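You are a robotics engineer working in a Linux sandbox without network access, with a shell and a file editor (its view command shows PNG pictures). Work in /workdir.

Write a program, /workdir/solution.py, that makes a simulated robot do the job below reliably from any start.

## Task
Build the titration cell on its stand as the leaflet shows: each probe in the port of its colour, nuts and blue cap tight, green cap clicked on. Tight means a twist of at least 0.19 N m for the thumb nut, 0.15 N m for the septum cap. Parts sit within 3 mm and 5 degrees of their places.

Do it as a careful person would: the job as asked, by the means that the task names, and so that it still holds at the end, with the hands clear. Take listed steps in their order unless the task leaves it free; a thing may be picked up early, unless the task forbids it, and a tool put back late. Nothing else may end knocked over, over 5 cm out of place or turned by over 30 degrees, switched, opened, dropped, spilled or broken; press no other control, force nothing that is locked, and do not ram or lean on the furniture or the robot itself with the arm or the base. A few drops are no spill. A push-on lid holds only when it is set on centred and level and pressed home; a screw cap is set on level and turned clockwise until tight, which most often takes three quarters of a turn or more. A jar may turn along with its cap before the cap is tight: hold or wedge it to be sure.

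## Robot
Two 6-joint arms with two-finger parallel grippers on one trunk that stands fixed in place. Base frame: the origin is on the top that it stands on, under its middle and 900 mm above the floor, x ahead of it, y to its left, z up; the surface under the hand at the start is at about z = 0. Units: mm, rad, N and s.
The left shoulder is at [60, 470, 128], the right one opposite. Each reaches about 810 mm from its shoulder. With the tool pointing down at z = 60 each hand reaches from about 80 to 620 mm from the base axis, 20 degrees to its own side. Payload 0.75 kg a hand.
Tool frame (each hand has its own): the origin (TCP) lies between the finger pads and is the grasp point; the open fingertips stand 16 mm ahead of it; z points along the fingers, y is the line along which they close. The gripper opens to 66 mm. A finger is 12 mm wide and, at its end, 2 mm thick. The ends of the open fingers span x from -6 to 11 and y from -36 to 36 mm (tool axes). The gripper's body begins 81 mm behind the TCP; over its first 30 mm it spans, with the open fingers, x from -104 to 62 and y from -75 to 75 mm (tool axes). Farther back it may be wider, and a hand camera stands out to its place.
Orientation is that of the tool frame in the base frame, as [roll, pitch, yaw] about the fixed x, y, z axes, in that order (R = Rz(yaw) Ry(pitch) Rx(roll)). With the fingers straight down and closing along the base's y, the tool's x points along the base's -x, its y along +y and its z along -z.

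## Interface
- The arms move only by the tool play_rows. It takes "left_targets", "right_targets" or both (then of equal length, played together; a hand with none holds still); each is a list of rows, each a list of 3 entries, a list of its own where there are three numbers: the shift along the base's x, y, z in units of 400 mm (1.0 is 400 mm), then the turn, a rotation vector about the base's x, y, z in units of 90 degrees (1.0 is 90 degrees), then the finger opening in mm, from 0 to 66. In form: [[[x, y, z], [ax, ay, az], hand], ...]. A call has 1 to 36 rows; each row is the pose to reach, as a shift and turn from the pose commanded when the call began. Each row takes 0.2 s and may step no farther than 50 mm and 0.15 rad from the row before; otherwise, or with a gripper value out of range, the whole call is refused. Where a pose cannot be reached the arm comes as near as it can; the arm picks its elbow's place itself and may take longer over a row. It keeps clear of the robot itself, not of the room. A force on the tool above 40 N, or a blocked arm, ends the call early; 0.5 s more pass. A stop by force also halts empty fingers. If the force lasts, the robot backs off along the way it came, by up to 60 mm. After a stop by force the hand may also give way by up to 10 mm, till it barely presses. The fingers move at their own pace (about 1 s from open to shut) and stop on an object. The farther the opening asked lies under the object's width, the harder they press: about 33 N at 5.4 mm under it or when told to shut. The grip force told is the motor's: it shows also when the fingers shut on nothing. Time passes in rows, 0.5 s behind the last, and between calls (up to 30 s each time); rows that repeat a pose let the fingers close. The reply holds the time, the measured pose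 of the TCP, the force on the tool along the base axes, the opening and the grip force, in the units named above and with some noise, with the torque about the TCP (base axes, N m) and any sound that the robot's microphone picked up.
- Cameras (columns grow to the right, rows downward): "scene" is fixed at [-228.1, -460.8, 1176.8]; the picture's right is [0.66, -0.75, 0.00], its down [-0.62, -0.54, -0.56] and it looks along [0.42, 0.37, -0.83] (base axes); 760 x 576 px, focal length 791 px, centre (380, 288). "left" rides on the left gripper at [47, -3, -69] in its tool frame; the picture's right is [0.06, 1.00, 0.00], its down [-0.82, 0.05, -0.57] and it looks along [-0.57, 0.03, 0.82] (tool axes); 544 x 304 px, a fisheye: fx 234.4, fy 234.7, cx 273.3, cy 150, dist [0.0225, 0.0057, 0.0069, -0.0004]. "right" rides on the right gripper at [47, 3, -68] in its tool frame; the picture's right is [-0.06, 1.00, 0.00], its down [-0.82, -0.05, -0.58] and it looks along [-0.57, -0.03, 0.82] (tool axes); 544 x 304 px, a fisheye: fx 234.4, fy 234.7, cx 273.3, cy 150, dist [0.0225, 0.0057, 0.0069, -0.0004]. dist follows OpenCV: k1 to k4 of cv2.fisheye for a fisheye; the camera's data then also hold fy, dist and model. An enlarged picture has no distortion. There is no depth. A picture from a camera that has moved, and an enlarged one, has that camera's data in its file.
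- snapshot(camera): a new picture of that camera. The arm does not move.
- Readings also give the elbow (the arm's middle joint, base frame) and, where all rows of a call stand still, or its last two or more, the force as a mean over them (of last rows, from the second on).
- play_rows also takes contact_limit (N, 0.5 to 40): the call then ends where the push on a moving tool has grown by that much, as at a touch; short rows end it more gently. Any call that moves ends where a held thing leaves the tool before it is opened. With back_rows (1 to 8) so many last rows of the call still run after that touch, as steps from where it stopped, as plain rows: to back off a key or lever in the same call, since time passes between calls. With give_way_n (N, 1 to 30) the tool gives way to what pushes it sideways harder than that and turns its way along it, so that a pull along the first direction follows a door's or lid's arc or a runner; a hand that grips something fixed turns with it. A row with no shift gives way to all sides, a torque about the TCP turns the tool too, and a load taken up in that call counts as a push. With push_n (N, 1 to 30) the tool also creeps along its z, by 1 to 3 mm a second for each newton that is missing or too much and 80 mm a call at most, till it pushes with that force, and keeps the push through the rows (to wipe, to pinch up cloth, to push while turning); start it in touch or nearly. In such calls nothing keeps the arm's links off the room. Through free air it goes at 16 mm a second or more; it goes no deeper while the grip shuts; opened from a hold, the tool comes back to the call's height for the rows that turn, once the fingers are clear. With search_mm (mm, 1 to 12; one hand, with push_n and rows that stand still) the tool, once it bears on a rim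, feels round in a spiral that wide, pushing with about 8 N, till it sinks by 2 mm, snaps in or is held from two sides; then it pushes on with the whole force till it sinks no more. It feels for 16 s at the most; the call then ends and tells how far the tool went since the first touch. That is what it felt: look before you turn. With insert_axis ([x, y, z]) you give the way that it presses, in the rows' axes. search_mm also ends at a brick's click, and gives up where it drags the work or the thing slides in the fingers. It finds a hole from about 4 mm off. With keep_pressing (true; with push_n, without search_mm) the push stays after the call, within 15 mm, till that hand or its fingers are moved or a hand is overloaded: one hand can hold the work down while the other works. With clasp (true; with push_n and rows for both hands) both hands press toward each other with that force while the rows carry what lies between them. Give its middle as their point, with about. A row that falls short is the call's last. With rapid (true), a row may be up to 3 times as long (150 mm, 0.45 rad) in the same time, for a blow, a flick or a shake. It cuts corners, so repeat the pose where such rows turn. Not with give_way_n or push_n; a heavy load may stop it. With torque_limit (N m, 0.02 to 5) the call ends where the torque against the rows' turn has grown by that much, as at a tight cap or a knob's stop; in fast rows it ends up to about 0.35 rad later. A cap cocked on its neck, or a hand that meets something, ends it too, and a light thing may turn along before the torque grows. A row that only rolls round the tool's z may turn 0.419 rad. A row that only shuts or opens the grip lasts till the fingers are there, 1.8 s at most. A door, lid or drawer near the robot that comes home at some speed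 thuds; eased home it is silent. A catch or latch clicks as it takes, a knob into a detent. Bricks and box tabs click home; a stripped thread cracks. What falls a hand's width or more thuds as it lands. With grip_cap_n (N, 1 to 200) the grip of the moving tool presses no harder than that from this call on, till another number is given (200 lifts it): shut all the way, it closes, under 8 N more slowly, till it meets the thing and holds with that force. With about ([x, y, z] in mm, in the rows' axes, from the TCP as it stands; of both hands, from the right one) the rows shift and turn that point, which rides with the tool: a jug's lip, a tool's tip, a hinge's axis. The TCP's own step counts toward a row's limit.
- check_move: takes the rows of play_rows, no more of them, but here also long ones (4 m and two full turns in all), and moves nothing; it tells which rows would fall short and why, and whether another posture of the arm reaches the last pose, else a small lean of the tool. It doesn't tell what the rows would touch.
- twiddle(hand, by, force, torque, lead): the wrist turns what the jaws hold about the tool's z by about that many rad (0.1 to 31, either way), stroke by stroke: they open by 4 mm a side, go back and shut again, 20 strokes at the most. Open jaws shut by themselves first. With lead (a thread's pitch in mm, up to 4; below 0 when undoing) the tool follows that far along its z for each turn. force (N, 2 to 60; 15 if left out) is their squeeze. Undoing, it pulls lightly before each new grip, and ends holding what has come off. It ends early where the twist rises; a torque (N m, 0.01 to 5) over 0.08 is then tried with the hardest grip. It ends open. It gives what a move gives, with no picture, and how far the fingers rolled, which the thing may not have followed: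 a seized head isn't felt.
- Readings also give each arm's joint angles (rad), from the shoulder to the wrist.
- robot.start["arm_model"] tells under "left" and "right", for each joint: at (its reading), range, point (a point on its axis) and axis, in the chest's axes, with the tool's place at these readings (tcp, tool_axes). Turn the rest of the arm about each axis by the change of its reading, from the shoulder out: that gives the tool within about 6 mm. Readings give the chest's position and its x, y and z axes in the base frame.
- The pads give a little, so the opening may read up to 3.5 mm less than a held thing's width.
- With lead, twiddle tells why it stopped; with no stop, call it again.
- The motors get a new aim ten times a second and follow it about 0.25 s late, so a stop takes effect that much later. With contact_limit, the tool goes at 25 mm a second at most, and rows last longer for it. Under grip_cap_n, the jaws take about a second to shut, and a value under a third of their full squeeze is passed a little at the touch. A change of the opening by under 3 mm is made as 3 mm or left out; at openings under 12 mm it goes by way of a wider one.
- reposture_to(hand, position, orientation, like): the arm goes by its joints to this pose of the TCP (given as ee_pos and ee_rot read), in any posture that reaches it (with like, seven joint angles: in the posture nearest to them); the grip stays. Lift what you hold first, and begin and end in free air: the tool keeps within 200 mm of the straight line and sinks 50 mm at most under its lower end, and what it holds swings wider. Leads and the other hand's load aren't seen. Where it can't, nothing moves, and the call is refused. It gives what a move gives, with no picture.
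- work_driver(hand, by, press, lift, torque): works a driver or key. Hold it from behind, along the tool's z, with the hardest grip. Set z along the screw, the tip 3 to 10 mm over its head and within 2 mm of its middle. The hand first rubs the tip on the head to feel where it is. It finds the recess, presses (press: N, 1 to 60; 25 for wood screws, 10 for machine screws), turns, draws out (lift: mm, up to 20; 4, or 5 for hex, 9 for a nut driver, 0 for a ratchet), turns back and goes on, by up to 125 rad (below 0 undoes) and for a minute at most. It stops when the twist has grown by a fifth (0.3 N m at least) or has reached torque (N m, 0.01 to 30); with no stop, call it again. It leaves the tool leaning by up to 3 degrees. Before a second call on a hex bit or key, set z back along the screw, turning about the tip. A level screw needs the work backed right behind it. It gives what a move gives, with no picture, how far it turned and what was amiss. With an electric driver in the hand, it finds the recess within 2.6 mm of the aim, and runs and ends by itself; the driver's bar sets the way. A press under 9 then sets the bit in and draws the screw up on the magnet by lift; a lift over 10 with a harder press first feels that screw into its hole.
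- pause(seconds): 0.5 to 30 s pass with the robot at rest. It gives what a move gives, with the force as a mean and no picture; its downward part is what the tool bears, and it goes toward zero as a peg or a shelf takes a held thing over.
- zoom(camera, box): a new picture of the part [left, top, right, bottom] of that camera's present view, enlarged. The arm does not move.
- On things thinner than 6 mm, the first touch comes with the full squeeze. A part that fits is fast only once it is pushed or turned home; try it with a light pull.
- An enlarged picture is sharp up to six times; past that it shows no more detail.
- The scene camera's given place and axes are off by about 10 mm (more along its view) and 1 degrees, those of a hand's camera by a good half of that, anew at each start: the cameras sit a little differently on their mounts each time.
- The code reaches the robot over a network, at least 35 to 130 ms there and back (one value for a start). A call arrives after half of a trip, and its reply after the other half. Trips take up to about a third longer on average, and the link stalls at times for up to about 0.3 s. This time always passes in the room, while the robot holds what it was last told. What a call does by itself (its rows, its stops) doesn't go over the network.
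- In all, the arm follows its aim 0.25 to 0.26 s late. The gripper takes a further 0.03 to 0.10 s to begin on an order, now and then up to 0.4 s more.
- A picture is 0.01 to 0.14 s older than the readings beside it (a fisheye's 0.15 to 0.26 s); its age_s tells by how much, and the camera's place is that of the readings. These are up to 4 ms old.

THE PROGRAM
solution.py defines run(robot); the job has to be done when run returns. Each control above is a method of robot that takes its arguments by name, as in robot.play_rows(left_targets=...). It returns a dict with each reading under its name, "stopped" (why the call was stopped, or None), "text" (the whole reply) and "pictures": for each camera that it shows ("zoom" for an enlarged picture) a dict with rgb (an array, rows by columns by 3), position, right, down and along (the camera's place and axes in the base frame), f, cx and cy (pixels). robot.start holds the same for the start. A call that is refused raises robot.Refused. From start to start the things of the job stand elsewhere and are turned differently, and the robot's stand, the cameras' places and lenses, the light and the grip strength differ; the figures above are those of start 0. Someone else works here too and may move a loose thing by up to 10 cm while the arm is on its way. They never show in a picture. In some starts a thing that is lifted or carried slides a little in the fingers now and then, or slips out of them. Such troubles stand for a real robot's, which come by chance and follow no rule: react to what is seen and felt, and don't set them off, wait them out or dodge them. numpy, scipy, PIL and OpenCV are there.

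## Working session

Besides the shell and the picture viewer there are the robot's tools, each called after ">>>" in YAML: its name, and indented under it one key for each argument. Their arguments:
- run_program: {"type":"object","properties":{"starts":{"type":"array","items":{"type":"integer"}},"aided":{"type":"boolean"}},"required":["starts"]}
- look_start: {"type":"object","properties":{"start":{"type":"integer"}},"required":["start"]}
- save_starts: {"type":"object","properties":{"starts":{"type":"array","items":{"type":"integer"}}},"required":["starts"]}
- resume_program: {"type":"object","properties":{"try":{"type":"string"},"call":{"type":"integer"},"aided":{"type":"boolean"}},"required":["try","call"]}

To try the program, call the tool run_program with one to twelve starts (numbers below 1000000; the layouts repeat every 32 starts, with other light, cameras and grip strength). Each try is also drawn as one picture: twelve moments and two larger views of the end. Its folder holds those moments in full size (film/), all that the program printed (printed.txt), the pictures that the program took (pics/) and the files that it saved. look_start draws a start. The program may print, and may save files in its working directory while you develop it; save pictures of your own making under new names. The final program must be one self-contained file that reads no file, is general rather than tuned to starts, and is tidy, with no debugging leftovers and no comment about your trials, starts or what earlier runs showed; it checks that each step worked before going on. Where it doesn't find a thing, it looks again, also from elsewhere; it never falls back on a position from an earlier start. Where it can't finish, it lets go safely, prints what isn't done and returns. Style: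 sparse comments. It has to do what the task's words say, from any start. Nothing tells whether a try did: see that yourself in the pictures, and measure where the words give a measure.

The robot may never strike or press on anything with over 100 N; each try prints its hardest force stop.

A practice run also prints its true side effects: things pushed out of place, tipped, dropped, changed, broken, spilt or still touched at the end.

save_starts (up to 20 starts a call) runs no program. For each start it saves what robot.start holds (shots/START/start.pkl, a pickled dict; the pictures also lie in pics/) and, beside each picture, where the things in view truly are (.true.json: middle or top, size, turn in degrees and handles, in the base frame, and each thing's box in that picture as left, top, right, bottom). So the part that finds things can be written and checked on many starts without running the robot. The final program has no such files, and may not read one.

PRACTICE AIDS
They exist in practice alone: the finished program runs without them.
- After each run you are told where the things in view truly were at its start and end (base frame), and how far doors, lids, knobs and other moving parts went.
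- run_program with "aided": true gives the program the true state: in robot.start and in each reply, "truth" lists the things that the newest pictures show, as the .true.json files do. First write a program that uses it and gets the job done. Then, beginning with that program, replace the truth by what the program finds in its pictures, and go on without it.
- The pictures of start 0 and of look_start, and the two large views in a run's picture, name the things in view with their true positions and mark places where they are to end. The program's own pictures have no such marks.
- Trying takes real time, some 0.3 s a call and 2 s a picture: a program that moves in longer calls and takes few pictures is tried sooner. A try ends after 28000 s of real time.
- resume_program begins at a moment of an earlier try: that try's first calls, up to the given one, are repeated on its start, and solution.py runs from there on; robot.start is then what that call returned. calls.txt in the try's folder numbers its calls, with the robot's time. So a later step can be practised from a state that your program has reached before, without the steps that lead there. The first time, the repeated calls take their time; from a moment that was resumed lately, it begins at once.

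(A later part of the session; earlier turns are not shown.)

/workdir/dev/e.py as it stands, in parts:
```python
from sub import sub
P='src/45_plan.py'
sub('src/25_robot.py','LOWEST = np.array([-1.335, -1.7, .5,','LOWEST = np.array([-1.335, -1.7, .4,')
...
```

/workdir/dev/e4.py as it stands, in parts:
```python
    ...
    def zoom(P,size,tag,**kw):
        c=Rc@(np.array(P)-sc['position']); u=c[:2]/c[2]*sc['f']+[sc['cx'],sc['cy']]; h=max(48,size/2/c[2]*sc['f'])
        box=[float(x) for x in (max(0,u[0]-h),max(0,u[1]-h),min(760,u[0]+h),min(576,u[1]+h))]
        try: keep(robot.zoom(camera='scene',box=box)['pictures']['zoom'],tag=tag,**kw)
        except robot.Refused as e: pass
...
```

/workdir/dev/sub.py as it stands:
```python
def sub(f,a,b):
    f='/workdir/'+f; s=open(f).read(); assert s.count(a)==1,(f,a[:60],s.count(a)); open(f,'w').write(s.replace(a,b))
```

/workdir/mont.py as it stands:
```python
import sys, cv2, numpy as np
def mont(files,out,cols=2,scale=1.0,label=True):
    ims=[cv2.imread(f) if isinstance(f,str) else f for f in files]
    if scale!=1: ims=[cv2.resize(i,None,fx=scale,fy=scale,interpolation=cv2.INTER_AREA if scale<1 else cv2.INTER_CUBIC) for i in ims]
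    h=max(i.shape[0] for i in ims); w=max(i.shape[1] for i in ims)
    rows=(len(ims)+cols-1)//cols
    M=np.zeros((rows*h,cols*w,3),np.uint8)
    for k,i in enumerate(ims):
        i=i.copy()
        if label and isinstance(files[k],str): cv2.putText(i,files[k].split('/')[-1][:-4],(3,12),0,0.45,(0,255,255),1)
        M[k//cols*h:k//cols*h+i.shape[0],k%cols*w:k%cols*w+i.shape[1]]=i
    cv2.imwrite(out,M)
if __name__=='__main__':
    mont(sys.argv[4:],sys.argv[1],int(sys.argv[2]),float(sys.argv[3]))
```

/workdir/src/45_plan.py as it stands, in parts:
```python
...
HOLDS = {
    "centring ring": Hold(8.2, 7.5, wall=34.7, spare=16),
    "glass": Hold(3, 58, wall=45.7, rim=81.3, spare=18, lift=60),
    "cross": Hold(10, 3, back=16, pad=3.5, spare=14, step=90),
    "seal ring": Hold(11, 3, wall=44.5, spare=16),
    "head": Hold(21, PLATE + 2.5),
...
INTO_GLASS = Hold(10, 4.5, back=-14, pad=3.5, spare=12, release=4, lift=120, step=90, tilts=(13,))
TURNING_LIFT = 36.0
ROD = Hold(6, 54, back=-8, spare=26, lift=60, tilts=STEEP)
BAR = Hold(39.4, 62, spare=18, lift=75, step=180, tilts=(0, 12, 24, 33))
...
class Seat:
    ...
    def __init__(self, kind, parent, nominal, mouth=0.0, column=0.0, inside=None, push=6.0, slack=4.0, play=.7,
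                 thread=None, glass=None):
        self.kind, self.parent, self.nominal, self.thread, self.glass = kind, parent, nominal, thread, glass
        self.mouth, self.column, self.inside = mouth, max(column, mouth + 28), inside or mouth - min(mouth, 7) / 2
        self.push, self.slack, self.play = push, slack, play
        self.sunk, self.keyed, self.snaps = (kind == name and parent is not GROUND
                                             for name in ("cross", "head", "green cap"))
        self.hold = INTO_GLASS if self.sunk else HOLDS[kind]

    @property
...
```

```bash
cd /workdir; sed -n 330,560p src/50_job*; cat src/90_run*; cat dev/build.py; cat dev/log.py
```

```text
        """Takes a thing to a seat; if that fails, it is put away again."""
        arm = self.arms[plan.side]
        try:
            self.pick(arm, thing, plan)
            self.place(arm, seat, plan.hold)
        except (Trouble, self.robot.Refused):
            if arm.held:
                self.put_away(arm, plan.hold)
            raise
        if thing.fitted and not seat.thread:
            self.inspect(arm, thing)

    def turn(self, thing, thread, turns, easy=0.0):
        """Screws a nut or cap down by so many turns or till it is tight. Returns whether it is."""
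        if not thing.fitted:
            raise Trouble(f"the {thing.kind} has come off")
        plan = plan_turn(self.world, thing)
        arm = self.arms[plan.side]
        if arm.exit is None or norm(pose_miss(arm.limb.tool.T, thing.T @ plan.grip)[3:]) > 2.5 \
                or angle_between(arm.limb.tool.T[:3, 2], -thing.T[:3, 2]) > 2 * DEG:
            self.approach(arm, thing, plan)
        try:
            went, tight = arm.screw(plan.hold, thread, turns * 2 * np.pi, easy * 2 * np.pi)
        except Trouble:
            arm.set_opening(plan.hold.opening)
            arm.withdraw()
            raise
        thing.local = thing.local @ pose(-EZ * thread.pitch * went / (2 * np.pi))
        thing.loosen(spread(0, 0, 0, .8))
        thing.base.loosen(spread(0, 3, 2, 0))
        arm.withdraw()
        self.locate_stand(arm)
        return tight

    def pull(self, drag):
        """Draws the stand over the table by one of its rods."""
        def foot():
            return pose(carry(stand.T, drag.rod))

        stand = self.world["stand"]
        shift, plan = plan_pull(self.world, drag.rod, drag.shift) or (None, None)
        if not plan:
            raise Trouble("there is no room to pull the stand")
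        arm, before = self.arms[plan.side], foot()
        stance = Room(self.world, arm.side).some_stance([foot() @ plan.grip], ROD.opening, ROD.lift, slant=True)
        self.travel(arm, stance.above, ROD.opening)
        self.locate_stand(arm)
        if norm(foot() - before) > 12:
            raise Trouble("the stand was not where it had been")
        arm.exit_along_fingers(0)
        arm.steer(np.eye(4), backed(foot() @ plan.grip, 25, True), any_yaw=False)
        self.look_at(arm.side, box_of(stand))
        self.settle(arm, np.eye(4), foot() @ plan.grip, 1.5)
        if not arm.pinch(ROD):
            raise Trouble("the fingers missed the rod")
        start = arm.limb.tool.T[:3, 3]
        with suppress(Stopped):
            arm.haul(pulled(arm.side, foot(), shift) @ plan.grip, (6, 9, 12), 7)
        shift = (arm.limb.tool.T[:3, 3] - start) * (1, 1, 0)
        stand.reset(GROUND, trail(stand.T, drag.rod, shift, 200), spread(.15, 12, 14, .2))
        arm.relax()
        arm.set_opening(ROD.opening)
        arm.exit_along_fingers(ROD.lift)
        arm.withdraw()
        self.locate_stand(arm)

    def slide(self, goal):
        """Slides the rack over the table by its bar."""
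        rack, plan = self.world["rack"], plan_bar(self.world, goal)
        if not plan:
            raise Trouble("there is no room to slide the rack")
        arm = self.arms[plan.side]
        self.approach(arm, rack, plan)
        if not arm.pinch(BAR):
            raise Trouble("the fingers missed the rack")
        held = inv(arm.limb.tool.T) @ rack.T
        with suppress(Stopped):
            arm.haul(goal @ inv(held), (1.5, 3.5), 1.5)
        arm.relax()
        T = arm.limb.tool.T @ held
        rack.reset(GROUND, pose((*T[:2, 3], 0), EZ * yaw_of(T)), spread(.15, 3, 5, .2))
        arm.set_opening(BAR.opening)
        arm.exit = EZ, arm.limb.tool.T[:3, 3] + EZ * BAR.lift
        arm.withdraw()
        self.sight(arm, rack)


# ---------------------------------------------------------------- the job

class Job(Hands):
    def __init__(self, robot):
        super().__init__(robot)
        self.seats = seats(self.world)
        self.todo = list(self.seats)

    def persist(self, step, tries):
        """Repeats a step till it tells that it is done."""
        reason = "a step has failed again and again"
        for _ in range(tries):
            try:
                if step():
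                    return
            except (Trouble, self.robot.Refused) as trouble:
                reason = trouble
                if any(arm.held for arm in self.arms.values()):
                    break
        raise Trouble(reason)

    def need(self, *things):
        for thing in things:
            if not thing.known:
                self.find(thing)

    def clear_way(self, mover, drag):
        for thing in drag.blocking:
            avoid = [(mover.shape, T) for T in drag.swept]
            move = plan_relay(self.world, thing, drag.swept[0][:3, 3], avoid=avoid)
            if not move:
                raise Trouble(f"the {thing.kind} cannot be cleared out of the {mover.kind}'s way")
            self.transfer(thing, *move)

    def bring_stand(self):
        """Pulls the stand, while it is empty, to where an upright hand can turn its nuts."""
        stand = self.world["stand"]
        self.need(stand, self.world["rack"])
        drag = site_room(self.world, stand.T) < 4 and plan_drag(self.world)
        if drag:
            self.clear_way(stand, drag)
            self.pull(drag)
        return not drag

    def bring_rack(self):
        """Slides the rack to where one hand can take each probe to its port."""
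        rack = self.world["rack"]
        self.need(self.world["stand"], rack)
        drag = plan_slide(self.world, [seat.kind for seat in self.todo if seat.kind in SLOTS])
        if drag:
            self.clear_way(rack, drag)
            rack.origin = rack.T if rack.origin is None else rack.origin
            self.slide(drag.swept[0])
        return not drag

    def rack_in_place(self):
        rack = self.world["rack"]
        return rack.origin is None or norm(pose_miss(rack.T, rack.origin) * (0, 0, 120, 1, 1, 0)) < 22

    def return_rack(self):
        rack = self.world["rack"]
        if not self.rack_in_place():
            self.need(rack)
            self.slide(rack.origin)
        return self.rack_in_place()

    def fit(self, seat):
        """Brings a part to its seat and takes it again, twice at most, if it does not sit right.
        A nut or cap is screwed down, short of tight."""
        def step():
            self.need(seat.parent.base, thing.base, thing)
            if not thing.fitted:
                move = plan_move(self.world, thing, seat, plans)
                if not move:
                    thing.unsettle()
                    self.check_table()
                    raise Trouble(f"no arm can bring the {thing.kind} to its place")
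                plans.append(move[1])
                self.transfer(thing, *move)
            elif not seat.has(thing):
                hold = plans[-1].hold
                retakes.append(plans[-1]._replace(hold=replace(hold, spare=hold.release + 1)))
                self.transfer(thing, seat, retakes[-1])
            if seat.thread and seat.has(thing):
                self.turn(thing, seat.thread, seat.thread.turns, seat.thread.turns - .6)
            nearly = thing.fitted and seat.offset(thing)[2] < seat.slack + 2 and not seat.snaps
            return seat.has(thing) or nearly and len(retakes) > 1

        thing = min((t for t in self.world.things if t.kind == seat.kind and not t.fitted),
                    key=lambda t: (not t.known, norm(t.middle - seat.T[:3, 3])))
        plans, retakes = [], []
        self.persist(step, 10)
        return thing

    def fasten(self, last, thread):
        """Tightens all of a kind in turn, once the last is on, so that the head stays level."""
        others = [thing for thing in self.world.things if thing.kind == last.kind and thing is not last]
        if all(thing.fitted for thing in others):
            for thing in [last] + others + [last] * bool(others):
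                self.persist(lambda: self.turn(thing, thread, 2.5), 7)

    def build(self):
        self.survey()
        self.work()

    def work(self):
        while self.todo:
            waiting = [seat for seat in self.todo if seat.kind in SLOTS]
            seat = self.todo[0]
            if seat is self.seats[0]:
                self.persist(self.bring_stand, 16)
            if seat in waiting:
                self.persist(self.bring_rack, 6)
                seat = plan_order(self.world, waiting)[0]
            thing = self.fit(seat)
            if seat.thread:
                self.fasten(thing, seat.thread)
            self.todo.remove(seat)

    def finish(self):
        """Lets go, puts the rack back, takes the hands away, and returns what is not done."""
        for arm in self.arms.values():
            with suppress(Trouble, self.robot.Refused):
                if arm.held:
                    self.let_go(arm)
        with suppress(Trouble):
            self.persist(self.return_rack, 5)
        for arm in self.arms.values():
            with suppress(Trouble, self.robot.Refused):
                self.park(arm)
        loose = [thing.kind for thing in self.world.things if not thing.fitted]
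        left = [seat.kind for seat in self.seats if seat in self.todo or seat.kind in loose]
        return left + ["putting the rack back"] * (not self.rack_in_place())
def run(robot):
    job = Job(robot)
    try:
        job.build()
    except (Trouble, robot.Refused) as trouble:
        print("Stopped:", trouble)
    left = job.finish()
    print("Not done: " + ", ".join(left) if left else "The cell is built.")
"""usage: build.py [extra dev files or python statements...]   (none: the clean program)"""
import sys,glob
parts=[open(f).read().strip('\n') for f in sorted(glob.glob('/workdir/src/[0-9]*.py'))]+[open('/workdir/dev/'+f).read() if f.endswith('.py') else f for f in sys.argv[1:]]
open('/workdir/solution.py','w').write('\n\n\n'.join(parts)+'\n')
# ---- development logging
import os, pickle, time, re, traceback
np.set_printoptions(suppress=True, precision=2, linewidth=200)
NAMES={'cell stirrer stand':'stand','centring ring':'centring ring','glass titration cell':'glass','stirring cross':'cross','seal ring':'seal ring','cell head':'head','rubber septum':'septum','drying tube':'drying tube','platinum electrode':'electrode','dosing tip':'dosing tip','drain tube':'drain tube','thumb nut':'nut','septum cap':'blue cap','vent cap':'green cap','probe holder':'rack'}
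class D: n=0; truth=[]; f=None; job=None; stop_after=None; resume=None; pic=0; rgb=None; ms=[]; t0=time.time(); calls=[]; focus=None; brief=[]
def note(*a):
    if D.f is None: D.f=open('log.txt','w')
    print('%3d'%D.n,*[('%.2f'%x if isinstance(x,float) else x) for x in a],file=D.f,flush=True)
def tru(th):
    c=[u for u in D.truth if NAMES.get(u['name'])==th.kind]
    if not c: return ''
    u=min(c,key=lambda u:norm(np.array(u['centre'])-th.middle))
    return 'true %s tilt%d z%s est-true %s'%(np.array(u['centre']),u['tilt'],u['foot_top_z'],(th.middle-u['centre']).round(1))
class Proxy:
    def __init__(s,r): s.r=r; s.start=r.start; s.Refused=r.Refused; D.truth=r.start.get('truth',[])
    def __getattr__(s,name):
        def f(**k):
            D.n+=1; rep=getattr(s.r,name)(**k)
            if rep.get('truth'):
                new=rep['truth']; names={u['name'] for u in new}; D.truth=new+[u for u in D.truth if u['name'] not in names]
            if name in('zoom','snapshot'):
                D.rgb=next(iter(rep['pictures'].values()))['rgb']; D.box=k.get('box')
            else:
                side=k.get('hand') or ('left' if 'left_targets' in k else 'right'); rows=k.get(side+'_targets',[])
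                extra=[l for l in rep['text'].split('\n') if not re.match(r'(t|left_.*|right_.*|chest.*|stopped):|\w+ joints allow',l)]
                note('   .',name[:4],side[0],len(rows),'t%.0f'%rep['t'],'p',np.array(rep[side+'_ee_pos']),'F',np.array(rep[side+'_ft_force']),'Mz',rep[side+'_moment'][2],'q%.2f'%rep[side+'_joint angles'][6],'w',rep[side+'_width'],rep[side+'_grasp_force'],rep['stopped'] or '',' | '.join(extra)[:400])
            D.calls.append((name,k,{a:b for a,b in rep.items() if a!='pictures'}))
            return rep
        return f
def wrap_(cls,name,before=None,after=None):
    old=getattr(cls,name)
    def new(self,*a,**k):
        if before: before(self,*a,**k)
        r=old(self,*a,**k)
        if after: after(self,r,*a,**k)
        return r
    setattr(cls,name,new)
def _tracked(W,ms):
    img=np.ascontiguousarray(D.rgb[...,::-1])
    for m in list(ms.values())+D.ms:
        if m.count<12 or not hasattr(m,'fits') or len(m.fits)!=len(m.points): continue
        for u,f in zip(m.picture.project(m.T,m.points,m.normals)[0],m.fits):
            if (abs(u)<5000).all(): cv2.circle(img,tuple(int(x) for x in np.round(u*16)),10,(0,255,0) if f>.5 else (255,0,255),-1,cv2.LINE_AA,4)
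    os.makedirs('ov',exist_ok=True); cv2.putText(img,str(D.n),(3,14),0,.5,(0,0,255),2); cv2.imwrite('ov/%03d.jpg'%D.n,img)
    note('   #',W.source[0],'f%d'%W.picture.f,*['fing%d/%d'%(m.score*100,m.surprise) for m in D.ms],*['%s%d/%d%s'%(t.kind[:4],m.score*100,m.surprise,'' if m.seen else '!(%d)'%(m.shown*100)) for t,m in ms.items() if m.count>=12]); D.ms=[]
    th=D.focus
    if th is not None and th.known:
        s=tru(th)
        if isinstance(th.parent,Frame) and not isinstance(th.parent,Thing) and D.grip is not None: s+=' inhand %s'%(log(D.grip@th.local)*[57,57,57,1,1,1]).round(1)
        note('     ',th.kind,s, '| stand',tru(W['stand'])[-18:])
wrap_(World,'track_all',after=_tracked)
wrap_(World,'see_fingers',after=lambda W,m:D.ms.append(m))
wrap_(World,'discover',after=lambda W,r,th,*a,**k: r and note('found',th.kind,th.middle,tru(th)))
def _pick(J,arm,th,plan): D.focus,D.grip=th,plan.grip; note('PICK',th.kind,arm.side,'slope %d%s'%(plan.slope,'*'*(plan.hold.care<1)),th.middle.round())
wrap_(Hands,'approach',before=_pick)
wrap_(Hands,'place',before=lambda J,arm,seat,hold:note('PLACE',arm.held.kind,seat.T[:3,3]))
wrap_(Hands,'turn',before=lambda J,th,thread,*a:note('TURN',th.kind,*a))
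wrap_(Lookout,'find',before=lambda J,th:note('FIND',th.kind))
def _fit(J,seat):
    J.seat=seat
    note('STEP',seat.kind,'real %.0f cpu %.0f'%(time.time()-D.t0,time.process_time()))
    _save(J)
    if D.stop_after is not None and len(J.todo)<=D.stop_after: raise Trouble('dev stop')
def _save(J):
    pickle.dump(D.calls,open('calls.pkl','wb'))
    keep=J.robot,J.lenses,J.world.picture; J.robot=J.world.picture=None; J.lenses={k:{a:v[a] for a in('f','cx','cy')} for k,v in J.lenses.items()}
    for a in J.arms.values(): a.robot=None
    for t in J.world.things: t.shape=None
    import sys,io
    class P(pickle.Pickler):
        def persistent_id(s,o):
            if o is GROUND: return 'GROUND'
            if isinstance(o,type) and globals().get(o.__name__) is o: return o.__name__
    with open('ck_%03d.pkl'%D.n,'wb') as f: P(f).dump(J)
    for t in J.world.things: t.shape=SHAPES[t.kind]
    J.robot,J.lenses,J.world.picture=keep
    for a in J.arms.values(): a.robot=J.robot
wrap_(Job,'fit',before=_fit)
for _n in('bring_stand','bring_rack','return_rack'): wrap_(Job,_n,before=lambda J,*a,**k:_save(J))
wrap_(Hands,'slide',before=lambda J,g:(setattr(D,'W',J.world),note('SLIDE',(g-J.world['rack'].T)[:2,3])))
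wrap_(Arm,'haul',before=lambda a,g,*k:note('HAUL',pose_miss(a.limb.tool.T,g)[3:],tru(D.W['stand'])),after=lambda a,r,g,*k:note('HAULED',pose_miss(a.limb.tool.T,g)[3:],tru(D.W['stand'])))
wrap_(Hands,'pull',before=lambda J,d:setattr(D,'W',J.world))
def _trouble(self,*a): Exception.__init__(self,*a); note('trouble',*a)
Trouble.__init__=_trouble
def _place(J,arm,seat,hold): D.seat=seat; D.arm=arm
wrap_(Hands,'place',before=_place)
def _off(tag):
    return lambda arm,*a,**k: arm.held and note(tag,D.seat.offset(arm.held)[2])
wrap_(Arm,'press',before=_off('entered'))
wrap_(Arm,'feel_for_hole',before=_off('FEEL'),after=lambda a,r,n:_off('entered')(a))
wrap_(Arm,'relax',before=_off('seated'))
def _look(J,r,*a,**k): D.sights=getattr(D,'sights',[])[-1:]+[r]
wrap_(Lookout,'look',after=_look)
wrap_(Hands,'inspect',after=lambda J,r,arm,th:note('ended',[(th in s.seen,th in s.missed) for s in D.sights],log(inv(J.seat.local)@th.local)*(57,57,57,1,1,1)))
wrap_(Arm,'screw',after=lambda a,r,*k:note('turned',r[0]/2/np.pi,r[1]))
_plan_drag=plan_drag
def plan_drag(W,*a):
    d=_plan_drag(W,*a); st=W['stand']
    if d: note('DRAG',d.rod[:2].round(),d.shift[:2],[t.kind for t in d.blocking],st.T[:2,3].round(),round(yaw_of(st.T)/DEG))
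    return d
_oldfit=Job.fit
def _skipfit(J,seat):
    try: return _oldfit(J,seat)
    except Trouble as t:
        note('SKIPPED',seat.kind,t)
        if not getattr(D,'skip',0) or any(a.held for a in J.arms.values()) or 'dev stop' in str(t) or seat.thread: raise
Job.fit=_skipfit
def load_job(path,robot):
    class U(pickle.Unpickler):
        def persistent_load(s,i): return globals()[i]
    J=U(open(path,'rb')).load(); J.robot=robot; J.world.source=None
    for a in J.arms.values(): a.robot=robot
    for t in J.world.things: t.shape=SHAPES[t.kind]
    J.seats=seats(J.world); J.todo=[next(n for n in J.seats if n.kind==s.kind and norm(n.nominal[:2,3]-vars(s).get('local',vars(s).get('nominal'))[:2,3])<1) for s in J.todo]
    return J
_run=run
def run(robot):
    robot=Proxy(robot)
    try:
        if D.resume:
            D.n=int(D.resume.split('_')[-1][:-4]); J=load_job(D.resume,robot)
            try:
                J.work()
            except Trouble as t: print('Stopped:',t)
            print('left',J.finish())
        else: _run(robot)
    except Exception: note(traceback.format_exc()); print(traceback.format_exc()[-600:])
    print('calls',D.n,'cpu %.0f real %.0f'%(time.process_time(),time.time()-D.t0),*D.brief)
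    pickle.dump(D.calls,open('calls.pkl','wb'))
```

```bash
cd /workdir; cp -r src tmp/src_034; python dev/build.py log.py; cat dev/dry.py; cat dev/sm.sh dev/lg.sh; bash dev/lg.sh 033_start5 755 800 230
```

```text
"""Dry run of Job's logic. usage: dry.py N... (N>=100: synthetic)"""
from lib import *
WS=pickle.load(open('worlds.pkl','rb'))
SMALL=('nut','septum','blue cap','green cap','cross')
def note(*a): pass
def layout(s):
    rng=np.random.default_rng(s)
    b=s if s<100 else [3,4,15,17][s%4] if s>=1000 else s%20
    things=list(WS[b]['things']); leaf=WS[b]['leaflet']; R=dict(things)['rack']
    if b in(5,6,9,13,18): leaf=R@pose([-290 if b==5 else -240,245,0])
    have=[k for k,T in things]; missing=[k for k in set(SMALL) if k not in have]+['nut']*(3-have.count('nut'))
    if s>=100:
        missing=list(SMALL)+['nut']*2; things=[(k,T) for k,T in things if k not in SMALL]
        G=pose(np.r_[rng.uniform(-20,20,2),0]); things=[(k,G@T) for k,T in things]; leaf=G@leaf; R=G@R
    for k in missing:
        while True:
            p=carry(R,[rng.uniform(-400,215),rng.uniform(-280,280),0]); sh=SHAPES[k]
            if min(reach(h,p) for h in SIDES)>755 or p[0]<60: continue
            bodies=[(SHAPES[a],T) for a,T in things]+[(LEAFLET,leaf),(MAST,np.eye(4))]+[(FOOT,pose(shoulder(h)*(1,1,0))) for h in SIDES]
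            gap=min(so.distance(carry(inv(T),p+EZ*np.array([[8],[65]]))).min() if not so.bore else norm(carry(inv(T),p)[:2])-so.high[0] for shp,T in bodies for so in shp.solids if so.high[2]>5)
            q=carry(inv(leaf),p)
            if gap<sh.width/2+12 or abs(q[0])<230 and q[1]>0: continue
            out=(abs(carry(inv(R),p)[:2])-(125,110)).max()
            things.append((k,pose(p*(1,1,0)+EZ*4*(out<0),EZ*rng.uniform(0,7)))); break
    return things,leaf
class Dry(Job):
    def __init__(self,s):
        self.rng=np.random.default_rng(s); things,leaf=layout(s)
        W=self.world=World(); W.leaflet=leaf
        for kind,T in things:
            t=next(t for t in W.things if t.kind==kind and not t.known); t.reset(GROUND,T,0.); t.known=True
        for k in SLOTS: W[k].attach(W['rack'])
        for h,l in W.limbs.items(): l.read(outlook(h,*PARKED))
        self.robot=type('R',(),{'Refused':type('X',(Exception,),{})}); self.arms={}
        self.seats=seats(W); self.todo=list(self.seats); self.txt=[]; self.ims=[]; self.pulls=0
    def name(self,plan): return '%s%d%s'%(plan.side[0],plan.slope,'*%d'%np.round(angle_between(plan.grip[:3,2],-EZ)/DEG) if plan.hold.care<1 else '')
    def transfer(self,th,seat,plan):
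        W=self.world; side,grip,hold=plan.side,plan.grip,plan.hold; R=Room(W,side); R2=Room(W,side,{th:None})
        self.txt.append(('%s:%s' if seat.parent is not GROUND else '(%s:%s)')%(th.kind[:3],self.name(plan)))
        hi=R2.some_stance([th.T@grip],hold.opening,hold.lift).above
        opts=seat.options(grip); to=room_for(W,side,th,seat.parent).some_stance([seat.parent.T@t@grip for t in opts],hold.width+hold.release,seat.column)
        if abs(hi[3])>1: self.txt[-1]+='~%.1f'%hi[3]
        try:
            R.route(outlook(side,*PARKED),hi,hold.opening); R2.route(hi,to.above,hold.width,with_margin(carry(inv(grip),th.shape.surface(8))))
        except Trouble: self.txt[-1]+='/NOWAY'; raise
        th.reset(seat.parent,opts[to.index],0.); th.snapped=True
    def turn(self,th,thread,turns,easy=0):
        p=plan_turn(self.world,th)
        if easy: self.txt[-1]+='@'+p.side[0]
        return True
    def pull(self,d):
        W=self.world; p=plan_pull(W,d.rod,d.shift)
        if not p: self.txt.append('PULL?'); raise Trouble('no pull')
        self.txt.append('D%d,%d%s'%(*p[0][:2],self.name(p[1])))
        W['stand'].reset(GROUND,trail(W['stand'].T,d.rod,p[0]*self.rng.uniform(.88,1.08),self.rng.uniform(120,350)),0.)
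    def slide(self,goal):
        W=self.world; p=plan_bar(W,goal)
        if not p: self.txt.append('BAR?'); raise Trouble('no bar')
        self.txt.append('R%d,%d%s'%(*(goal-W['rack'].T)[:2,3],self.name(p))+'@%d'%p.grip[0,3])
        W['rack'].reset(GROUND,pose(self.rng.normal(0,4,3)*(1,1,0))@goal@rot(EZ*self.rng.normal(0,.03)),0.)
    def check_table(self): pass
    def find(self,th): pass
    def sight(self,*a): pass
    def dry(self):
        try: self.work(); self.persist(self.return_rack,5); return True
        except Trouble as t: self.txt.append('FAIL '+str(t)); return False
if __name__=='__main__':
    ids=[i for a in sys.argv[1:] for i in (range(*map(int,a.split(':'))) if ':' in a else [int(a)])]
    for s in ids:
        t0=time.time(); J=Dry(s); ok=J.dry()
        print(s,' '.join(J.txt),'%.0fs'%(time.time()-t0),flush=True)
        if not ok:
            im=top_view(J.world,.4); cv2.putText(im,'%d %s'%(s,J.txt[-1][5:]),(3,14),0,.45,(0,0,255),1); cv2.imwrite('../tmp/fail_%d.png'%s,im)
#!/bin/bash
# usage: sm.sh RUN...   short summary
for r in "$@"; do echo "== $r: $(tr '\n' ' ' < /workdir/runs/$r/printed.txt | cut -c1-300)"; grep -E 'DRAG|trouble|SKIP|FIND|FEEL|entered|seated|ended|turned|heard|PICK|Error' /workdir/runs/$r/log.txt | python3 -c "
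import sys,re
out=[];last=''
for l in sys.stdin:
    l=re.sub(r'\s+',' ',l).strip(); n,l=l.split(' ',1)
    if l==last: continue
    last=l
    if l.startswith('PICK'): m=re.match(r'PICK (.*) (l|r)\w+ slope (\S+)',l); out.append('\n %s %s %s%s'%(n,m[1],m[2],m[3]))
    elif l.startswith('entered'): out.append('e%.0f'%float(l.split()[1]))
    elif l.startswith('seated'): out.append('s%.1f'%float(l.split()[1]))
    elif l.startswith('ended'):
        f=re.findall(r'\((\w)\w+, (\w)\w+\)',l); v=[float(x) for x in l[l.rindex('[')+1:-1].split()]
        out.append('<%s t%.1f a%.1f z%.1f>'%(''.join('+' if a=='T' else '-' if b=='T' else '.' for a,b in f),(v[0]**2+v[1]**2)**.5,(v[3]**2+v[4]**2)**.5,v[5]))
    elif 'heard' in l: out.append('HEARD:'+l.split('heard: ')[1][:12])
    elif l.startswith('turned'): out.append('T'+l[7:13])
    else: out.append('[%s %s]'%(n,l[:90]))
print(' '.join(out).replace(' \n',';').replace('\n',';'))
"; done
#!/bin/bash
# usage: lg.sh RUN FROM TO [width]
awk -v a=$2 -v b=$3 '$1+0>=a && $1+0<=b && $1 ~ /^[0-9]+$/' /workdir/runs/$1/log.txt | sed -e 's/left joints allow.*//; s/right joints allow.*//; s/  */ /g; s/\[ /[/g; s/ \]/]/g' | cut -c1-${4:-210}
755 # r f423 fing85/2 head89/0!(7) dosi100/0 dryi82/0 blue100/0 nut100/0 nut91/0
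755 electrode true [296. 133. 132.] tilt0 z[73.0, 191.0] est-true [1. -3.5 -0.1] | stand e [0.9 -3.5 1.2]
756 # s f2813 head83/0 elec67/0 drai74/0 dosi72/0 dryi83/0 blue96/0 gree100/0 nut100/0 nut72/0 nut95/0 stan65/1
756 electrode true [296. 133. 132.] tilt0 z[73.0, 191.0] est-true [1. -3.9 -0.3] | stand e [0.9 -3.5 1.2]
756 ended [(False, False), (True, False)] [0.05 0.27 30.25 0.06 -0.03 -0.22]
756 STEP green cap real 2507 cpu 46
756 PICK green cap left slope 0 [451. 158. 9.]
757 . play r 30 t1419 p [357.9 -635.7 323.7] F [5.1 -3.1 3.1] Mz -0.01 q-0.07 w 24.50 0.10 
758 . play r 15 t1423 p [187.2 -672.1 316.3] F [2.1 -2.7 2.9] Mz -0.02 q-0.07 w 24.50 0.10 
759 . play l 30 t1429 p [465.2 185.8 101.] F [-4.7 3.2 -0.2] Mz -0.04 q-0.11 w 43.20 0.00 
760 . play l 5 t1431 p [453.3 160.9 89.5] F [-6.7 4.3 -0.2] Mz 0.02 q-0.11 w 43.20 0.00 
761 # l f412 fing100/1 gree92/0
761 green cap true [450. 162. 10.] tilt0 z[0.0, 19.0] est-true [1.2 -3.6 -0.8] | stand e [0.9 -3.5 1.2]
762 . play l 6 t1433 p [453.7 160.5 43.4] F [1.4 -0.5 2.2] Mz 0.00 q-0.12 w 43.20 0.00 
763 # l f417 fing100/1 gree95/0
763 green cap true [450. 162. 10.] tilt0 z[0.0, 19.0] est-true [1.2 -3.6 -0.8] | stand e [0.9 -3.5 1.2]
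764 . play l 5 t1435 p [452.7 161. 18.1] F [0.9 -1.2 2.9] Mz 0.00 q-0.12 w 43.20 0.10 
765 . play l 1 t1436 p [453.2 161.2 17.7] F [1. -1. 6.1] Mz 0.01 q-0.11 w 24.10 25.00 
765 PLACE green cap [302.03 171.55 196.98]
766 . play l 8 t1439 p [453. 161.5 85.5] F [1.2 0. -3.7] Mz 0.00 q-0.12 w 24.10 25.00 
767 # s f791 rack100/1 head77/0 elec68/0 drai79/0 dosi71/0 dryi73/0 blue95/0 gree100/1 nut100/0 nut79/0 nut87/0 stan71/0
767 green cap true [450. 163. 77.] tilt0 z[68.0, 87.0] est-true [1.2 -4.7 0.5] inhand [-0. 0.2 0. -0.3 -0.6 0.3] | stand e [0.9 -3.5 1.2]
768 . play l 13 t1442 p [305.3 175.5 251.3] F [4.6 -6. 2.7] Mz 0.01 q-0.28 w 24.10 25.00 
769 # l f419 rack100/1 head82/1 drai73/0 dosi61/0 dryi71/1 blue87/0 gree94/2 nut58/0 nut87/1 stan82/1
769 green cap true [301. 177. 243.] tilt1 z[233.0, 252.0] est-true [0.3 -4.1 -0.1] inhand [0. 0.2 -0. -0.4 0.3 0.7] | stand e [0.8 -3.5 1.2]
770 . play l 4 t1444 p [305.6 173.2 233.6] F [3.4 -6.2 2.5] Mz 0.02 q-0.28 w 24.10 24.90 
771 # s f3302 head91/0 elec68/0 drai92/0 dosi72/0 dryi85/0 blue95/0 gree100/2 nut100/0 nut100/0 nut96/0
771 green cap true [301. 174. 225.] tilt0 z[216.0, 235.0] est-true [1.1 -2.9 0.1] inhand [-0. 0. -0. -0.3 0.2 0.2] | stand e [0.8 -3.5 1.2]
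772 # l f337 rack100/3 head87/1 drai79/0 dosi57/0 dryi75/0 blue82/0 gree88/0 nut66/0 nut82/0 stan77/1
772 green cap true [301. 174. 225.] tilt0 z[216.0, 235.0] est-true [0.5 -3.3 -0.1] inhand [-0. -0. -0. -0.2 0.2 0.4] | stand e [0.8 -3.5 1.2]
773 . play l 3 t1446 p [306. 174.1 228.1] F [0.2 -0.6 2.2] Mz 0.05 q-0.28 w 24.10 25.00 
774 . play l 5 t1448 p [306. 173.6 216.4] F [-0.8 -1.8 4.] Mz -0.01 q-0.28 w 24.10 25.80 
774 entered 1.67
775 . play l 9 t1450 p [305.6 174.8 212.7] F [3.8 -2. 20.8] Mz 0.03 q-0.28 w 23.80 24.80 heard: snap
775 seated -1.92
776 . play l 2 t1451 p [305.5 174.8 212.7] F [0.7 0. 0.2] Mz -0.03 q-0.28 w 23.80 24.50 
777 . play l 1 t1452 p [305.3 174.4 212.7] F [2.2 -3. 1.2] Mz 0.02 q-0.28 w 32.60 0.00 
778 . play l 5 t1454 p [305.1 175.2 250.6] F [-4.4 4. -3.5] Mz 0.02 q-0.28 w 32.60 0.10 
779 # l f286 fing94/0 rack93/0 head84/0 elec36/3!(36) drai71/0 dosi55/0 dryi22/0!(92) blue89/0 gree4/0!(100) nut78/0 nut89/1 nut74/0 stan85/0
779 green cap true [327. 113. 151.] tilt90 z[133.0, 168.0] est-true [-25. 58.5 55.5] | stand e [0.8 -3.5 1.2]
780 # s f3929 head72/0 elec68/0 drai100/0 dosi95/0 dryi0/0!(50) blue95/1 gree1/0!(100) nut100/0 nut86/0
780 green cap true [327. 113. 151.] tilt90 z[133.0, 168.0] est-true [-25. 58.5 55.5] | stand e [0.8 -3.5 1.3]
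781 # l f286 fing94/0 rack92/0 head84/0 elec36/3!(36) drai67/0 dosi54/0!(100) dryi23/0!(92) blue87/0 gree14/5!(100) nut80/0 nut85/0 nut71/0 stan79/0
781 green cap true [327. 113. 151.] tilt90 z[133.0, 168.0] est-true [-25. 58.5 55.5] | stand e [0.8 -3.5 1.3]
782 # s f3929 head71/0 elec69/0 drai100/0 dosi95/0 dryi0/0!(50) blue95/1 gree1/0!(100) nut100/0 nut87/0
782 green cap true [327. 113. 151.] tilt90 z[133.0, 168.0] est-true [-25. 58.5 55.5] | stand e [0.8 -3.5 1.3]
783 # l f285 fing94/0 rack91/0 head83/0 elec42/5!(38) drai69/0 dosi56/0 dryi23/0!(92) blue89/0 gree22/12!(80) nut74/0 nut88/0 nut72/0 stan81/0
783 green cap true [327. 113. 151.] tilt90 z[133.0, 168.0] est-true [-25. 58.5 55.5] | stand e [0.8 -3.5 1.3]
784 # s f3929 head71/0 elec69/0 drai100/0 dosi94/0 dryi0/0!(50) blue95/1 gree1/0!(100) nut100/0 nut87/0
784 green cap true [327. 113. 151.] tilt90 z[133.0, 168.0] est-true [-25. 58.5 55.5] | stand e [0.8 -3.5 1.3]
784 FIND green cap
785 # s f2194 head80/0 elec70/0 drai73/0 dosi72/0 dryi0/0!(50) blue85/2 nut100/0 nut69/0 nut84/0 stan66/0!(7)
786 . play l 11 t1459 p [410.1 210.7 338.3] F [0.8 -1.8 -1.5] Mz -0.02 q0.13 w 32.60 0.00 
787 # l f260 fing100/0 rack95/0 nut65/0 stan81/0!(8)
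788 . play l 19 t1464 p [224.8 192.2 327.8] F [2.4 -5.8 3.6] Mz 0.01 q-1.16 w 32.60 0.00 
789 . play l 6 t1466 p [184.8 204.1 328.] F [1.7 -5.2 3.7] Mz 0.01 q-1.49 w 32.60 0.10 
790 # l f260 fing100/0 rack94/0 head73/0 elec65/0 drai59/0 dosi62/0 dryi5/0!(100) blue100/0 nut86/1 nut78/0 nut91/0 stan69/2
791 . play l 25 t1472 p [338.6 515. 301.1] F [-0.1 0.3 1.4] Mz 0.00 q-1.24 w 32.60 0.10 
792 # l f260 fing100/0 rack100/0
793 . play l 11 t1475 p [524.9 440.3 344.6] F [-5.9 1.4 -3.5] Mz 0.01 q-0.76 w 32.60 0.00 
794 # l f260 fing98/1
795 . play l 23 t1481 p [216.7 683.1 317.] F [2.1 3.5 3.7] Mz -0.05 q-0.07 w 32.60 0.10 
796 . play l 6 t1483 p [175. 678.7 313.9] F [1.6 3.3 3.4] Mz 0.01 q0.01 w 32.60 0.10 
797 # s f1582 rack92/1!(7) head85/0 elec69/0 drai74/0 dosi73/0 dryi0/0!(50) blue88/2 nut100/0 nut68/0 nut83/0
798 # s f1582 rack99/1 head93/0 elec63/0 nut73/0 nut83/0 stan72/1
799 # s f1582 rack100/1!(14) head83/0 elec70/0 drai73/0 dosi73/0 dryi0/0!(50) blue90/3 nut100/0 nut71/0 nut83/0 stan75/0
800 # s f1582 rack99/1 head73/0!(14) nut50/0!(59) stan73/0
```

```bash
cd /workdir; cat > dev/exp_cap.py <<'EOF'
import numpy as np, cv2
def run(robot):
    def show(tag, box=(170,20,370,180)):
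        r=robot.zoom(camera="left", box=list(box))
        cv2.imwrite("x_%s.png"%tag, r["pictures"]["zoom"]["rgb"][...,::-1])
        print(tag, r["left_ee_pos"], r["left_ft_force"], r["left_width"], [(u["name"][:4],u["centre"],u["tilt"],u["foot_top_z"]) for u in r.get("truth",[]) if u["name"] in ("vent cap","drying tube")])
    def row(dz=0,w=32.8,dx=0,dy=0): return [[dx/400,dy/400,dz/400],[0,0,0],w]
    show("a_shut")
    robot.play_rows(left_targets=[row()]); show("b_open8")
    robot.pause(seconds=2); show("c_wait")
    robot.play_rows(left_targets=[row(w=40)]); show("d_open15")
    robot.play_rows(left_targets=[row(w=48)]); show("e_open23")
    robot.play_rows(left_targets=[row(2,48),row(4,48),row(6,48),row(6,48)]); show("f_up6")
    robot.play_rows(left_targets=[row(5,48),row(10,48),row(15,48),row(15,48)]); show("g_up21")
EOF
cp dev/exp_cap.py solution.py; sed -n 774,780p runs/033_start5/calls.txt | cut -c1-200; (cd dev; timeout 400 python dry.py 3 100:103 1000:1002 2>&1 | tail -8)
```

```text
774 1447.7 s play_rows
775 1450.2 s play_rows
776 1451.2 s play_rows
777 1452.3 s play_rows
778 1454.0 s play_rows
779 1454.1 s zoom
780 1454.5 s zoom
3 (hea:r0) (sea:r0) (gla:r40) (nut:r12) D-75,-90r33 D-50,-70r24 D-52,-60r24 D-60,-60r24 cen:r12 gla:r0 cro:r13 sea:r0 hea:r0 nut:r12@r nut:r0@r (nut:l0) nut:r0@r (sep:l66*30) sep:r0 blu:r12@r (gre:r0) R-80,-144l0@48 dry:r24 dra:r12 dos:r33 ele:r45 gre:r0 R83,130l0@48 29s
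100 D0,90l24 cen:l12 gla:l0 (cro:r0) cro:l13 sea:l0 hea:l0 nut:l0@l nut:l24@l nut:l33@l (sep:r33) sep:l0 blu:l24@l R-16,64r0@48 dos:l33 dra:l12 dry:l24 ele:l40 gre:l24 R12,-66r0@48 9s
101 cen:l12 gla:l0 (cro:r0) cro:l13 sea:l0 hea:l0 nut:l24@l (nut:r0) nut:l12@l nut:r24@l sep:l0 blu:l33@l dry:l33 dra:l24 dos:l45 ele:r52 gre:l0 7s
102 cen:l12 gla:l0 (cro:r24) (cro:r33) cro:l13 sea:l0 hea:l0 nut:l24@l nut:r33@l nut:r0@l sep:r24 blu:r24@l ele:r24 dos:r40 dry:r33 dra:r24 gre:r33 8s
1000 (hea:r0) (cen:r0) (gla:r40) (nut:r33) D-90,-35r33 D-90,-37r24 D-90,-45r24 cen:r12 gla:r0 (cro:l12) cro:r13 sea:r0 hea:r0 nut:r12@r nut:r0@r (nut:l12) nut:r0@r (sep:l12) sep:r0 (blu:l40) blu:r0@r R-80,-144l0@48 dra:r12 dry:r24 dos:r33 ele:r40 (gre:l12) gre:r0 R79,143l0@48 15s
1001 (hea:r0) (gla:r0) (nut:r12) D-40,-90r24 D-52,-60r24 D-60,-60r24 cen:r12 gla:r0 (cro:l45) cro:r13 sea:r12 hea:r0 nut:r12@r nut:r0@r nut:r33@r (sep:r48*48) sep:r0 (blu:l24) blu:r0@r R-32,-96l0@48 ele:r40 dra:r12 dry:r24 dos:r33 (gre:l45) (gre:l52*37) gre:r12 R31,98l0@48 44s
```

>>> resume_program:
  try: "033_start5"
  call: 776
  aided: true

```text
start 5: the program crashed; ended at 1451 s after 1 calls; force stops 0; side effects: kfc dryer is still touched; kfc vent is still touched; picture: runs/034_start5/film.png
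truly, at the start (base frame, mm): cell stirrer stand middle [293.0, 146.0, 77.0], turned -87.0 degrees; centring ring middle [280.0, 344.0, 8.0], turned -81.0 degrees; glass titration cell middle [123.0, 221.0, 41.0], turned -66.0 degrees; stirring cross middle [65.0, 62.0, 6.0], turned 173.0 degrees; seal ring middle [250.0, 463.0, 6.0], turned 99.0 degrees; cell head middle [470.0, 571.0, 16.0], turned -36.0 degrees; rubber septum middle [117.0, 48.0, 7.0], turned -113.0 degrees; drying tube middle [420.0, -70.0, 101.0], turned -90.0 degrees; platinum electrode middle [420.0, -170.0, 67.0], turned -90.0 degrees; dosing tip middle [420.0, -120.0, 63.0], turned -90.0 degrees; drain tube middle [420.0, -20.0, 63.0], turned -90.0 degrees; thumb nut middle [601.0, -118.0, 9.0], turned 89.0 degrees; thumb nut middle [463.0, -63.0, 9.0], turned 113.0 degrees; thumb nut middle [377.0, -198.0, 13.0], turned -93.0 degrees; septum cap middle [309.0, -289.0, 11.0], turned -33.0 degrees; vent cap middle [450.0, 162.0, 10.0], turned 99.0 degrees
truly, at the end (base frame, mm): cell stirrer stand middle [278.0, 157.0, 77.0], turned -97.0 degrees; centring ring middle [278.0, 157.0, 46.0], turned -137.0 degrees; glass titration cell middle [278.0, 156.0, 79.0], turned -59.0 degrees; stirring cross middle [277.0, 154.0, 48.0], turned -125.0 degrees; seal ring middle [278.0, 157.0, 119.0], turned 113.0 degrees; cell head middle [290.0, 155.0, 141.0], turned -97.0 degrees; rubber septum middle [278.0, 157.0, 157.0], turned 29.0 degrees; drying tube middle [301.0, 175.0, 166.0], turned -82.0 degrees; platinum electrode middle [296.0, 133.0, 132.0], turned -66.0 degrees; dosing tip middle [260.0, 180.0, 128.0], turned -84.0 degrees; drain tube middle [254.0, 139.0, 128.0], turned -20.0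 degrees; thumb nut middle [238.0, 104.0, 147.0], turned -18.0 degrees; thumb nut middle [344.0, 149.0, 148.0], turned -123.0 degrees; thumb nut middle [252.0, 218.0, 148.0], turned 80.0 degrees; septum cap middle [278.0, 157.0, 156.0], turned 111.0 degrees; vent cap middle [301.0, 175.0, 207.0], turned 77.0 degrees
Traceback (most recent call last):
  File "solution.py", line 8, in run
    show("a_shut")
    ~~~~^^^^^^^^^^
  File "solution.py", line 6, in show
    print(tag, r["left_ee_pos"], r["left_ft_force"], r["left_width"], [(u["name"][:4],u["centre"],u["tilt"],u["foot_top_z"]) for u in r.get("truth",[]) if u["name"] in ("vent cap","drying tube")])
               ~^^^^^^^^^^^^^^^
KeyError: 'left_ee_pos'
```

```bash
cd /workdir; cat > dev/exp_cap.py <<'EOF'
import numpy as np, cv2
def run(robot):
    def show(tag, p, box=(170,20,370,180)):
        r=robot.zoom(camera="left", box=list(box))
        cv2.imwrite("x_%s.png"%tag, r["pictures"]["zoom"]["rgb"][...,::-1])
        print(tag, p.get("left_ee_pos"), p.get("left_ft_force"), p.get("left_width"), [(u["name"][:4],u["centre"],u["tilt"],u["foot_top_z"]) for u in r.get("truth",[]) if u["name"] in ("vent cap","drying tube")])
    def row(dz=0,w=32.8,dx=0,dy=0): return [[dx/400,dy/400,dz/400],[0,0,0],w]
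    show("a_shut",robot.start)
    show("b_open8",robot.play_rows(left_targets=[row()]))
    show("c_wait",robot.pause(seconds=2))
    show("d_open15",robot.play_rows(left_targets=[row(w=40)]))
    show("e_open23",robot.play_rows(left_targets=[row(w=48)]))
    show("f_up6",robot.play_rows(left_targets=[row(2,48),row(4,48),row(6,48),row(6,48)]))
    show("g_up21",robot.play_rows(left_targets=[row(5,48),row(10,48),row(15,48),row(15,48)]))
EOF
cp dev/exp_cap.py solution.py; ls runs | tail -3
```

```text
033_start7
033_start9
034_start5
```

>>> resume_program:
  try: "033_start5"
  call: 776
  aided: true

```text
start 5: the program ran to its end; ended at 1461 s after 13 calls; force stops 0; side effects: none; picture: runs/035_start5/film.png
truly, at the start (base frame, mm): cell stirrer stand middle [293.0, 146.0, 77.0], turned -87.0 degrees; centring ring middle [280.0, 344.0, 8.0], turned -81.0 degrees; glass titration cell middle [123.0, 221.0, 41.0], turned -66.0 degrees; stirring cross middle [65.0, 62.0, 6.0], turned 173.0 degrees; seal ring middle [250.0, 463.0, 6.0], turned 99.0 degrees; cell head middle [470.0, 571.0, 16.0], turned -36.0 degrees; rubber septum middle [117.0, 48.0, 7.0], turned -113.0 degrees; drying tube middle [420.0, -70.0, 101.0], turned -90.0 degrees; platinum electrode middle [420.0, -170.0, 67.0], turned -90.0 degrees; dosing tip middle [420.0, -120.0, 63.0], turned -90.0 degrees; drain tube middle [420.0, -20.0, 63.0], turned -90.0 degrees; thumb nut middle [601.0, -118.0, 9.0], turned 89.0 degrees; thumb nut middle [463.0, -63.0, 9.0], turned 113.0 degrees; thumb nut middle [377.0, -198.0, 13.0], turned -93.0 degrees; septum cap middle [309.0, -289.0, 11.0], turned -33.0 degrees; vent cap middle [450.0, 162.0, 10.0], turned 99.0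 degrees
truly, at the end (base frame, mm): cell stirrer stand middle [278.0, 157.0, 77.0], turned -97.0 degrees; centring ring middle [278.0, 157.0, 46.0], turned -137.0 degrees; glass titration cell middle [278.0, 156.0, 79.0], turned -59.0 degrees; stirring cross middle [277.0, 154.0, 48.0], turned -125.0 degrees; seal ring middle [278.0, 157.0, 119.0], turned 113.0 degrees; cell head middle [290.0, 155.0, 141.0], turned -97.0 degrees; rubber septum middle [278.0, 157.0, 157.0], turned 29.0 degrees; drying tube middle [302.0, 175.0, 166.0], turned -83.0 degrees; platinum electrode middle [296.0, 133.0, 132.0], turned -66.0 degrees; dosing tip middle [260.0, 180.0, 128.0], turned -84.0 degrees; drain tube middle [254.0, 139.0, 128.0], turned -20.0 degrees; thumb nut middle [238.0, 104.0, 147.0], turned -18.0 degrees; thumb nut middle [344.0, 149.0, 148.0], turned -123.0 degrees; thumb nut middle [252.0, 218.0, 148.0], turned 80.0 degrees; septum cap middle [278.0, 157.0, 156.0], turned 111.0 degrees; vent cap middle [302.0, 175.0, 207.0], turned 76.0 degrees
a_shut [305.6, 174.8, 212.9] [0.6, -0.5, -0.6] 23.8 [('dryi', [301.0, 175.0, 166.0], 0, [126.0, 206.0]), ('vent', [301.0, 175.0, 207.0], 0, [197.0, 216.0])]
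b_open8 [305.4, 174.3, 212.9] [3.2, -3.8, 1.3] 32.6 [('dryi', [300.0, 174.0, 167.0], 4, [126.0, 208.0]), ('vent', [297.0, 173.0, 208.0], 4, [197.0, 218.0])]
c_wait [305.2, 174.5, 212.8] [1.8, -3.8, 1.4] 32.6 [('dryi', [300.0, 174.0, 167.0], 4, [126.0, 208.0]), ('vent', [297.0, 173.0, 208.0], 4, [197.0, 218.0])]
d_open15 [305.6, 175.0, 212.8] [0.0, -1.0, -1.7] 39.8 [('dryi', [302.0, 175.0, 166.0], 0, [126.0, 206.0]), ('vent', [302.0, 175.0, 207.0], 0, [197.0, 216.0])]
e_open23 [305.0, 175.3, 213.0] [-0.8, -0.1, -1.5] 47.9 [('dryi', [302.0, 175.0, 166.0], 0, [126.0, 206.0]), ('vent', [302.0, 175.0, 207.0], 0, [197.0, 216.0])]
f_up6 [304.9, 175.9, 216.1] [-1.6, 2.8, -2.8] 47.9 [('dryi', [302.0, 175.0, 166.0], 0, [126.0, 206.0]), ('vent', [302.0, 175.0, 207.0], 0, [197.0, 216.0])]
g_up21 [305.0, 175.6, 231.6] [-2.5, 2.1, -3.8] 47.9 [('dryi', [302.0, 175.0, 166.0], 0, [126.0, 206.0]), ('vent', [302.0, 175.0, 207.0], 0, [197.0, 216.0])]
```

```bash
cd /workdir; python mont.py tmp/m.png 2 0.8 runs/035_start5/x_a_shut.png runs/035_start5/x_b_open8.png runs/035_start5/x_d_open15.png runs/035_start5/x_e_open23.png
```

```text
(no output)
```

View /workdir/tmp/m.png

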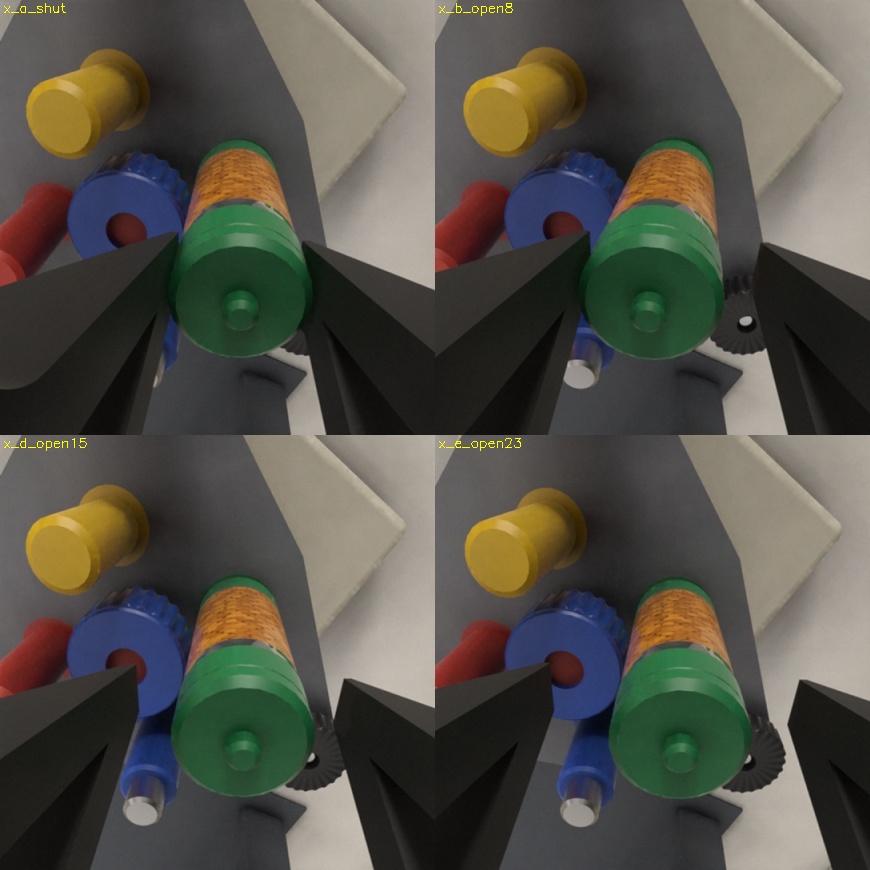

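```bash
cd /workdir/dev; cat sub.py; python - <<'EOF'
from sub import sub
sub('src/45_plan.py','''        self.hold = INTO_GLASS if self.sunk else HOLDS[kind]
''','''        self.hold = INTO_GLASS if self.sunk else ONTO_TUBE if self.snaps else HOLDS[kind]
''')
sub('src/45_plan.py','''TURNING_LIFT = 36.0
''','''# The fingers open farther than the tube can lean, so that the cap cannot stay on one of them.
ONTO_TUBE = replace(HOLDS["green cap"], release=30)
TURNING_LIFT = 36.0
''')
EOF
cd ..; python dev/build.py log.py; grep -n "ONTO_TUBE" solution.py; (cd dev; timeout 500 python dry.py 0:20 2>&1 | sed 's/.*\(gre:[a-z0-9*]*\)/\1/' | tr '\n' ';')
```

```text
def sub(f,a,b):
    f='/workdir/'+f; s=open(f).read(); assert s.count(a)==1,(f,a[:60],s.count(a)); open(f,'w').write(s.replace(a,b))
1367:ONTO_TUBE = replace(HOLDS["green cap"], release=30)
1510:        self.hold = INTO_GLASS if self.sunk else ONTO_TUBE if self.snaps else HOLDS[kind]
gre:l12 R79,-31r0@-2 9s;gre:l24 7s;gre:l12 8s;gre:r0 R83,130l0@48 31s;gre:r12 R70,96l0@-2 18s;gre:l0 12s;gre:l0 8s;gre:r12 11s;gre:l45 R85,-30r0@-2 9s;gre:l0 9s;gre:r0 6s;gre:l0 9s;gre:l24 8s;gre:l24 6s;gre:l0 R109,-12r0@-2 8s;gre:r0 R45,92l0@-2 17s;gre:l0 6s;gre:r0 R65,195l0@-2 31s;gre:l33 6s;gre:r24 7s;
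```

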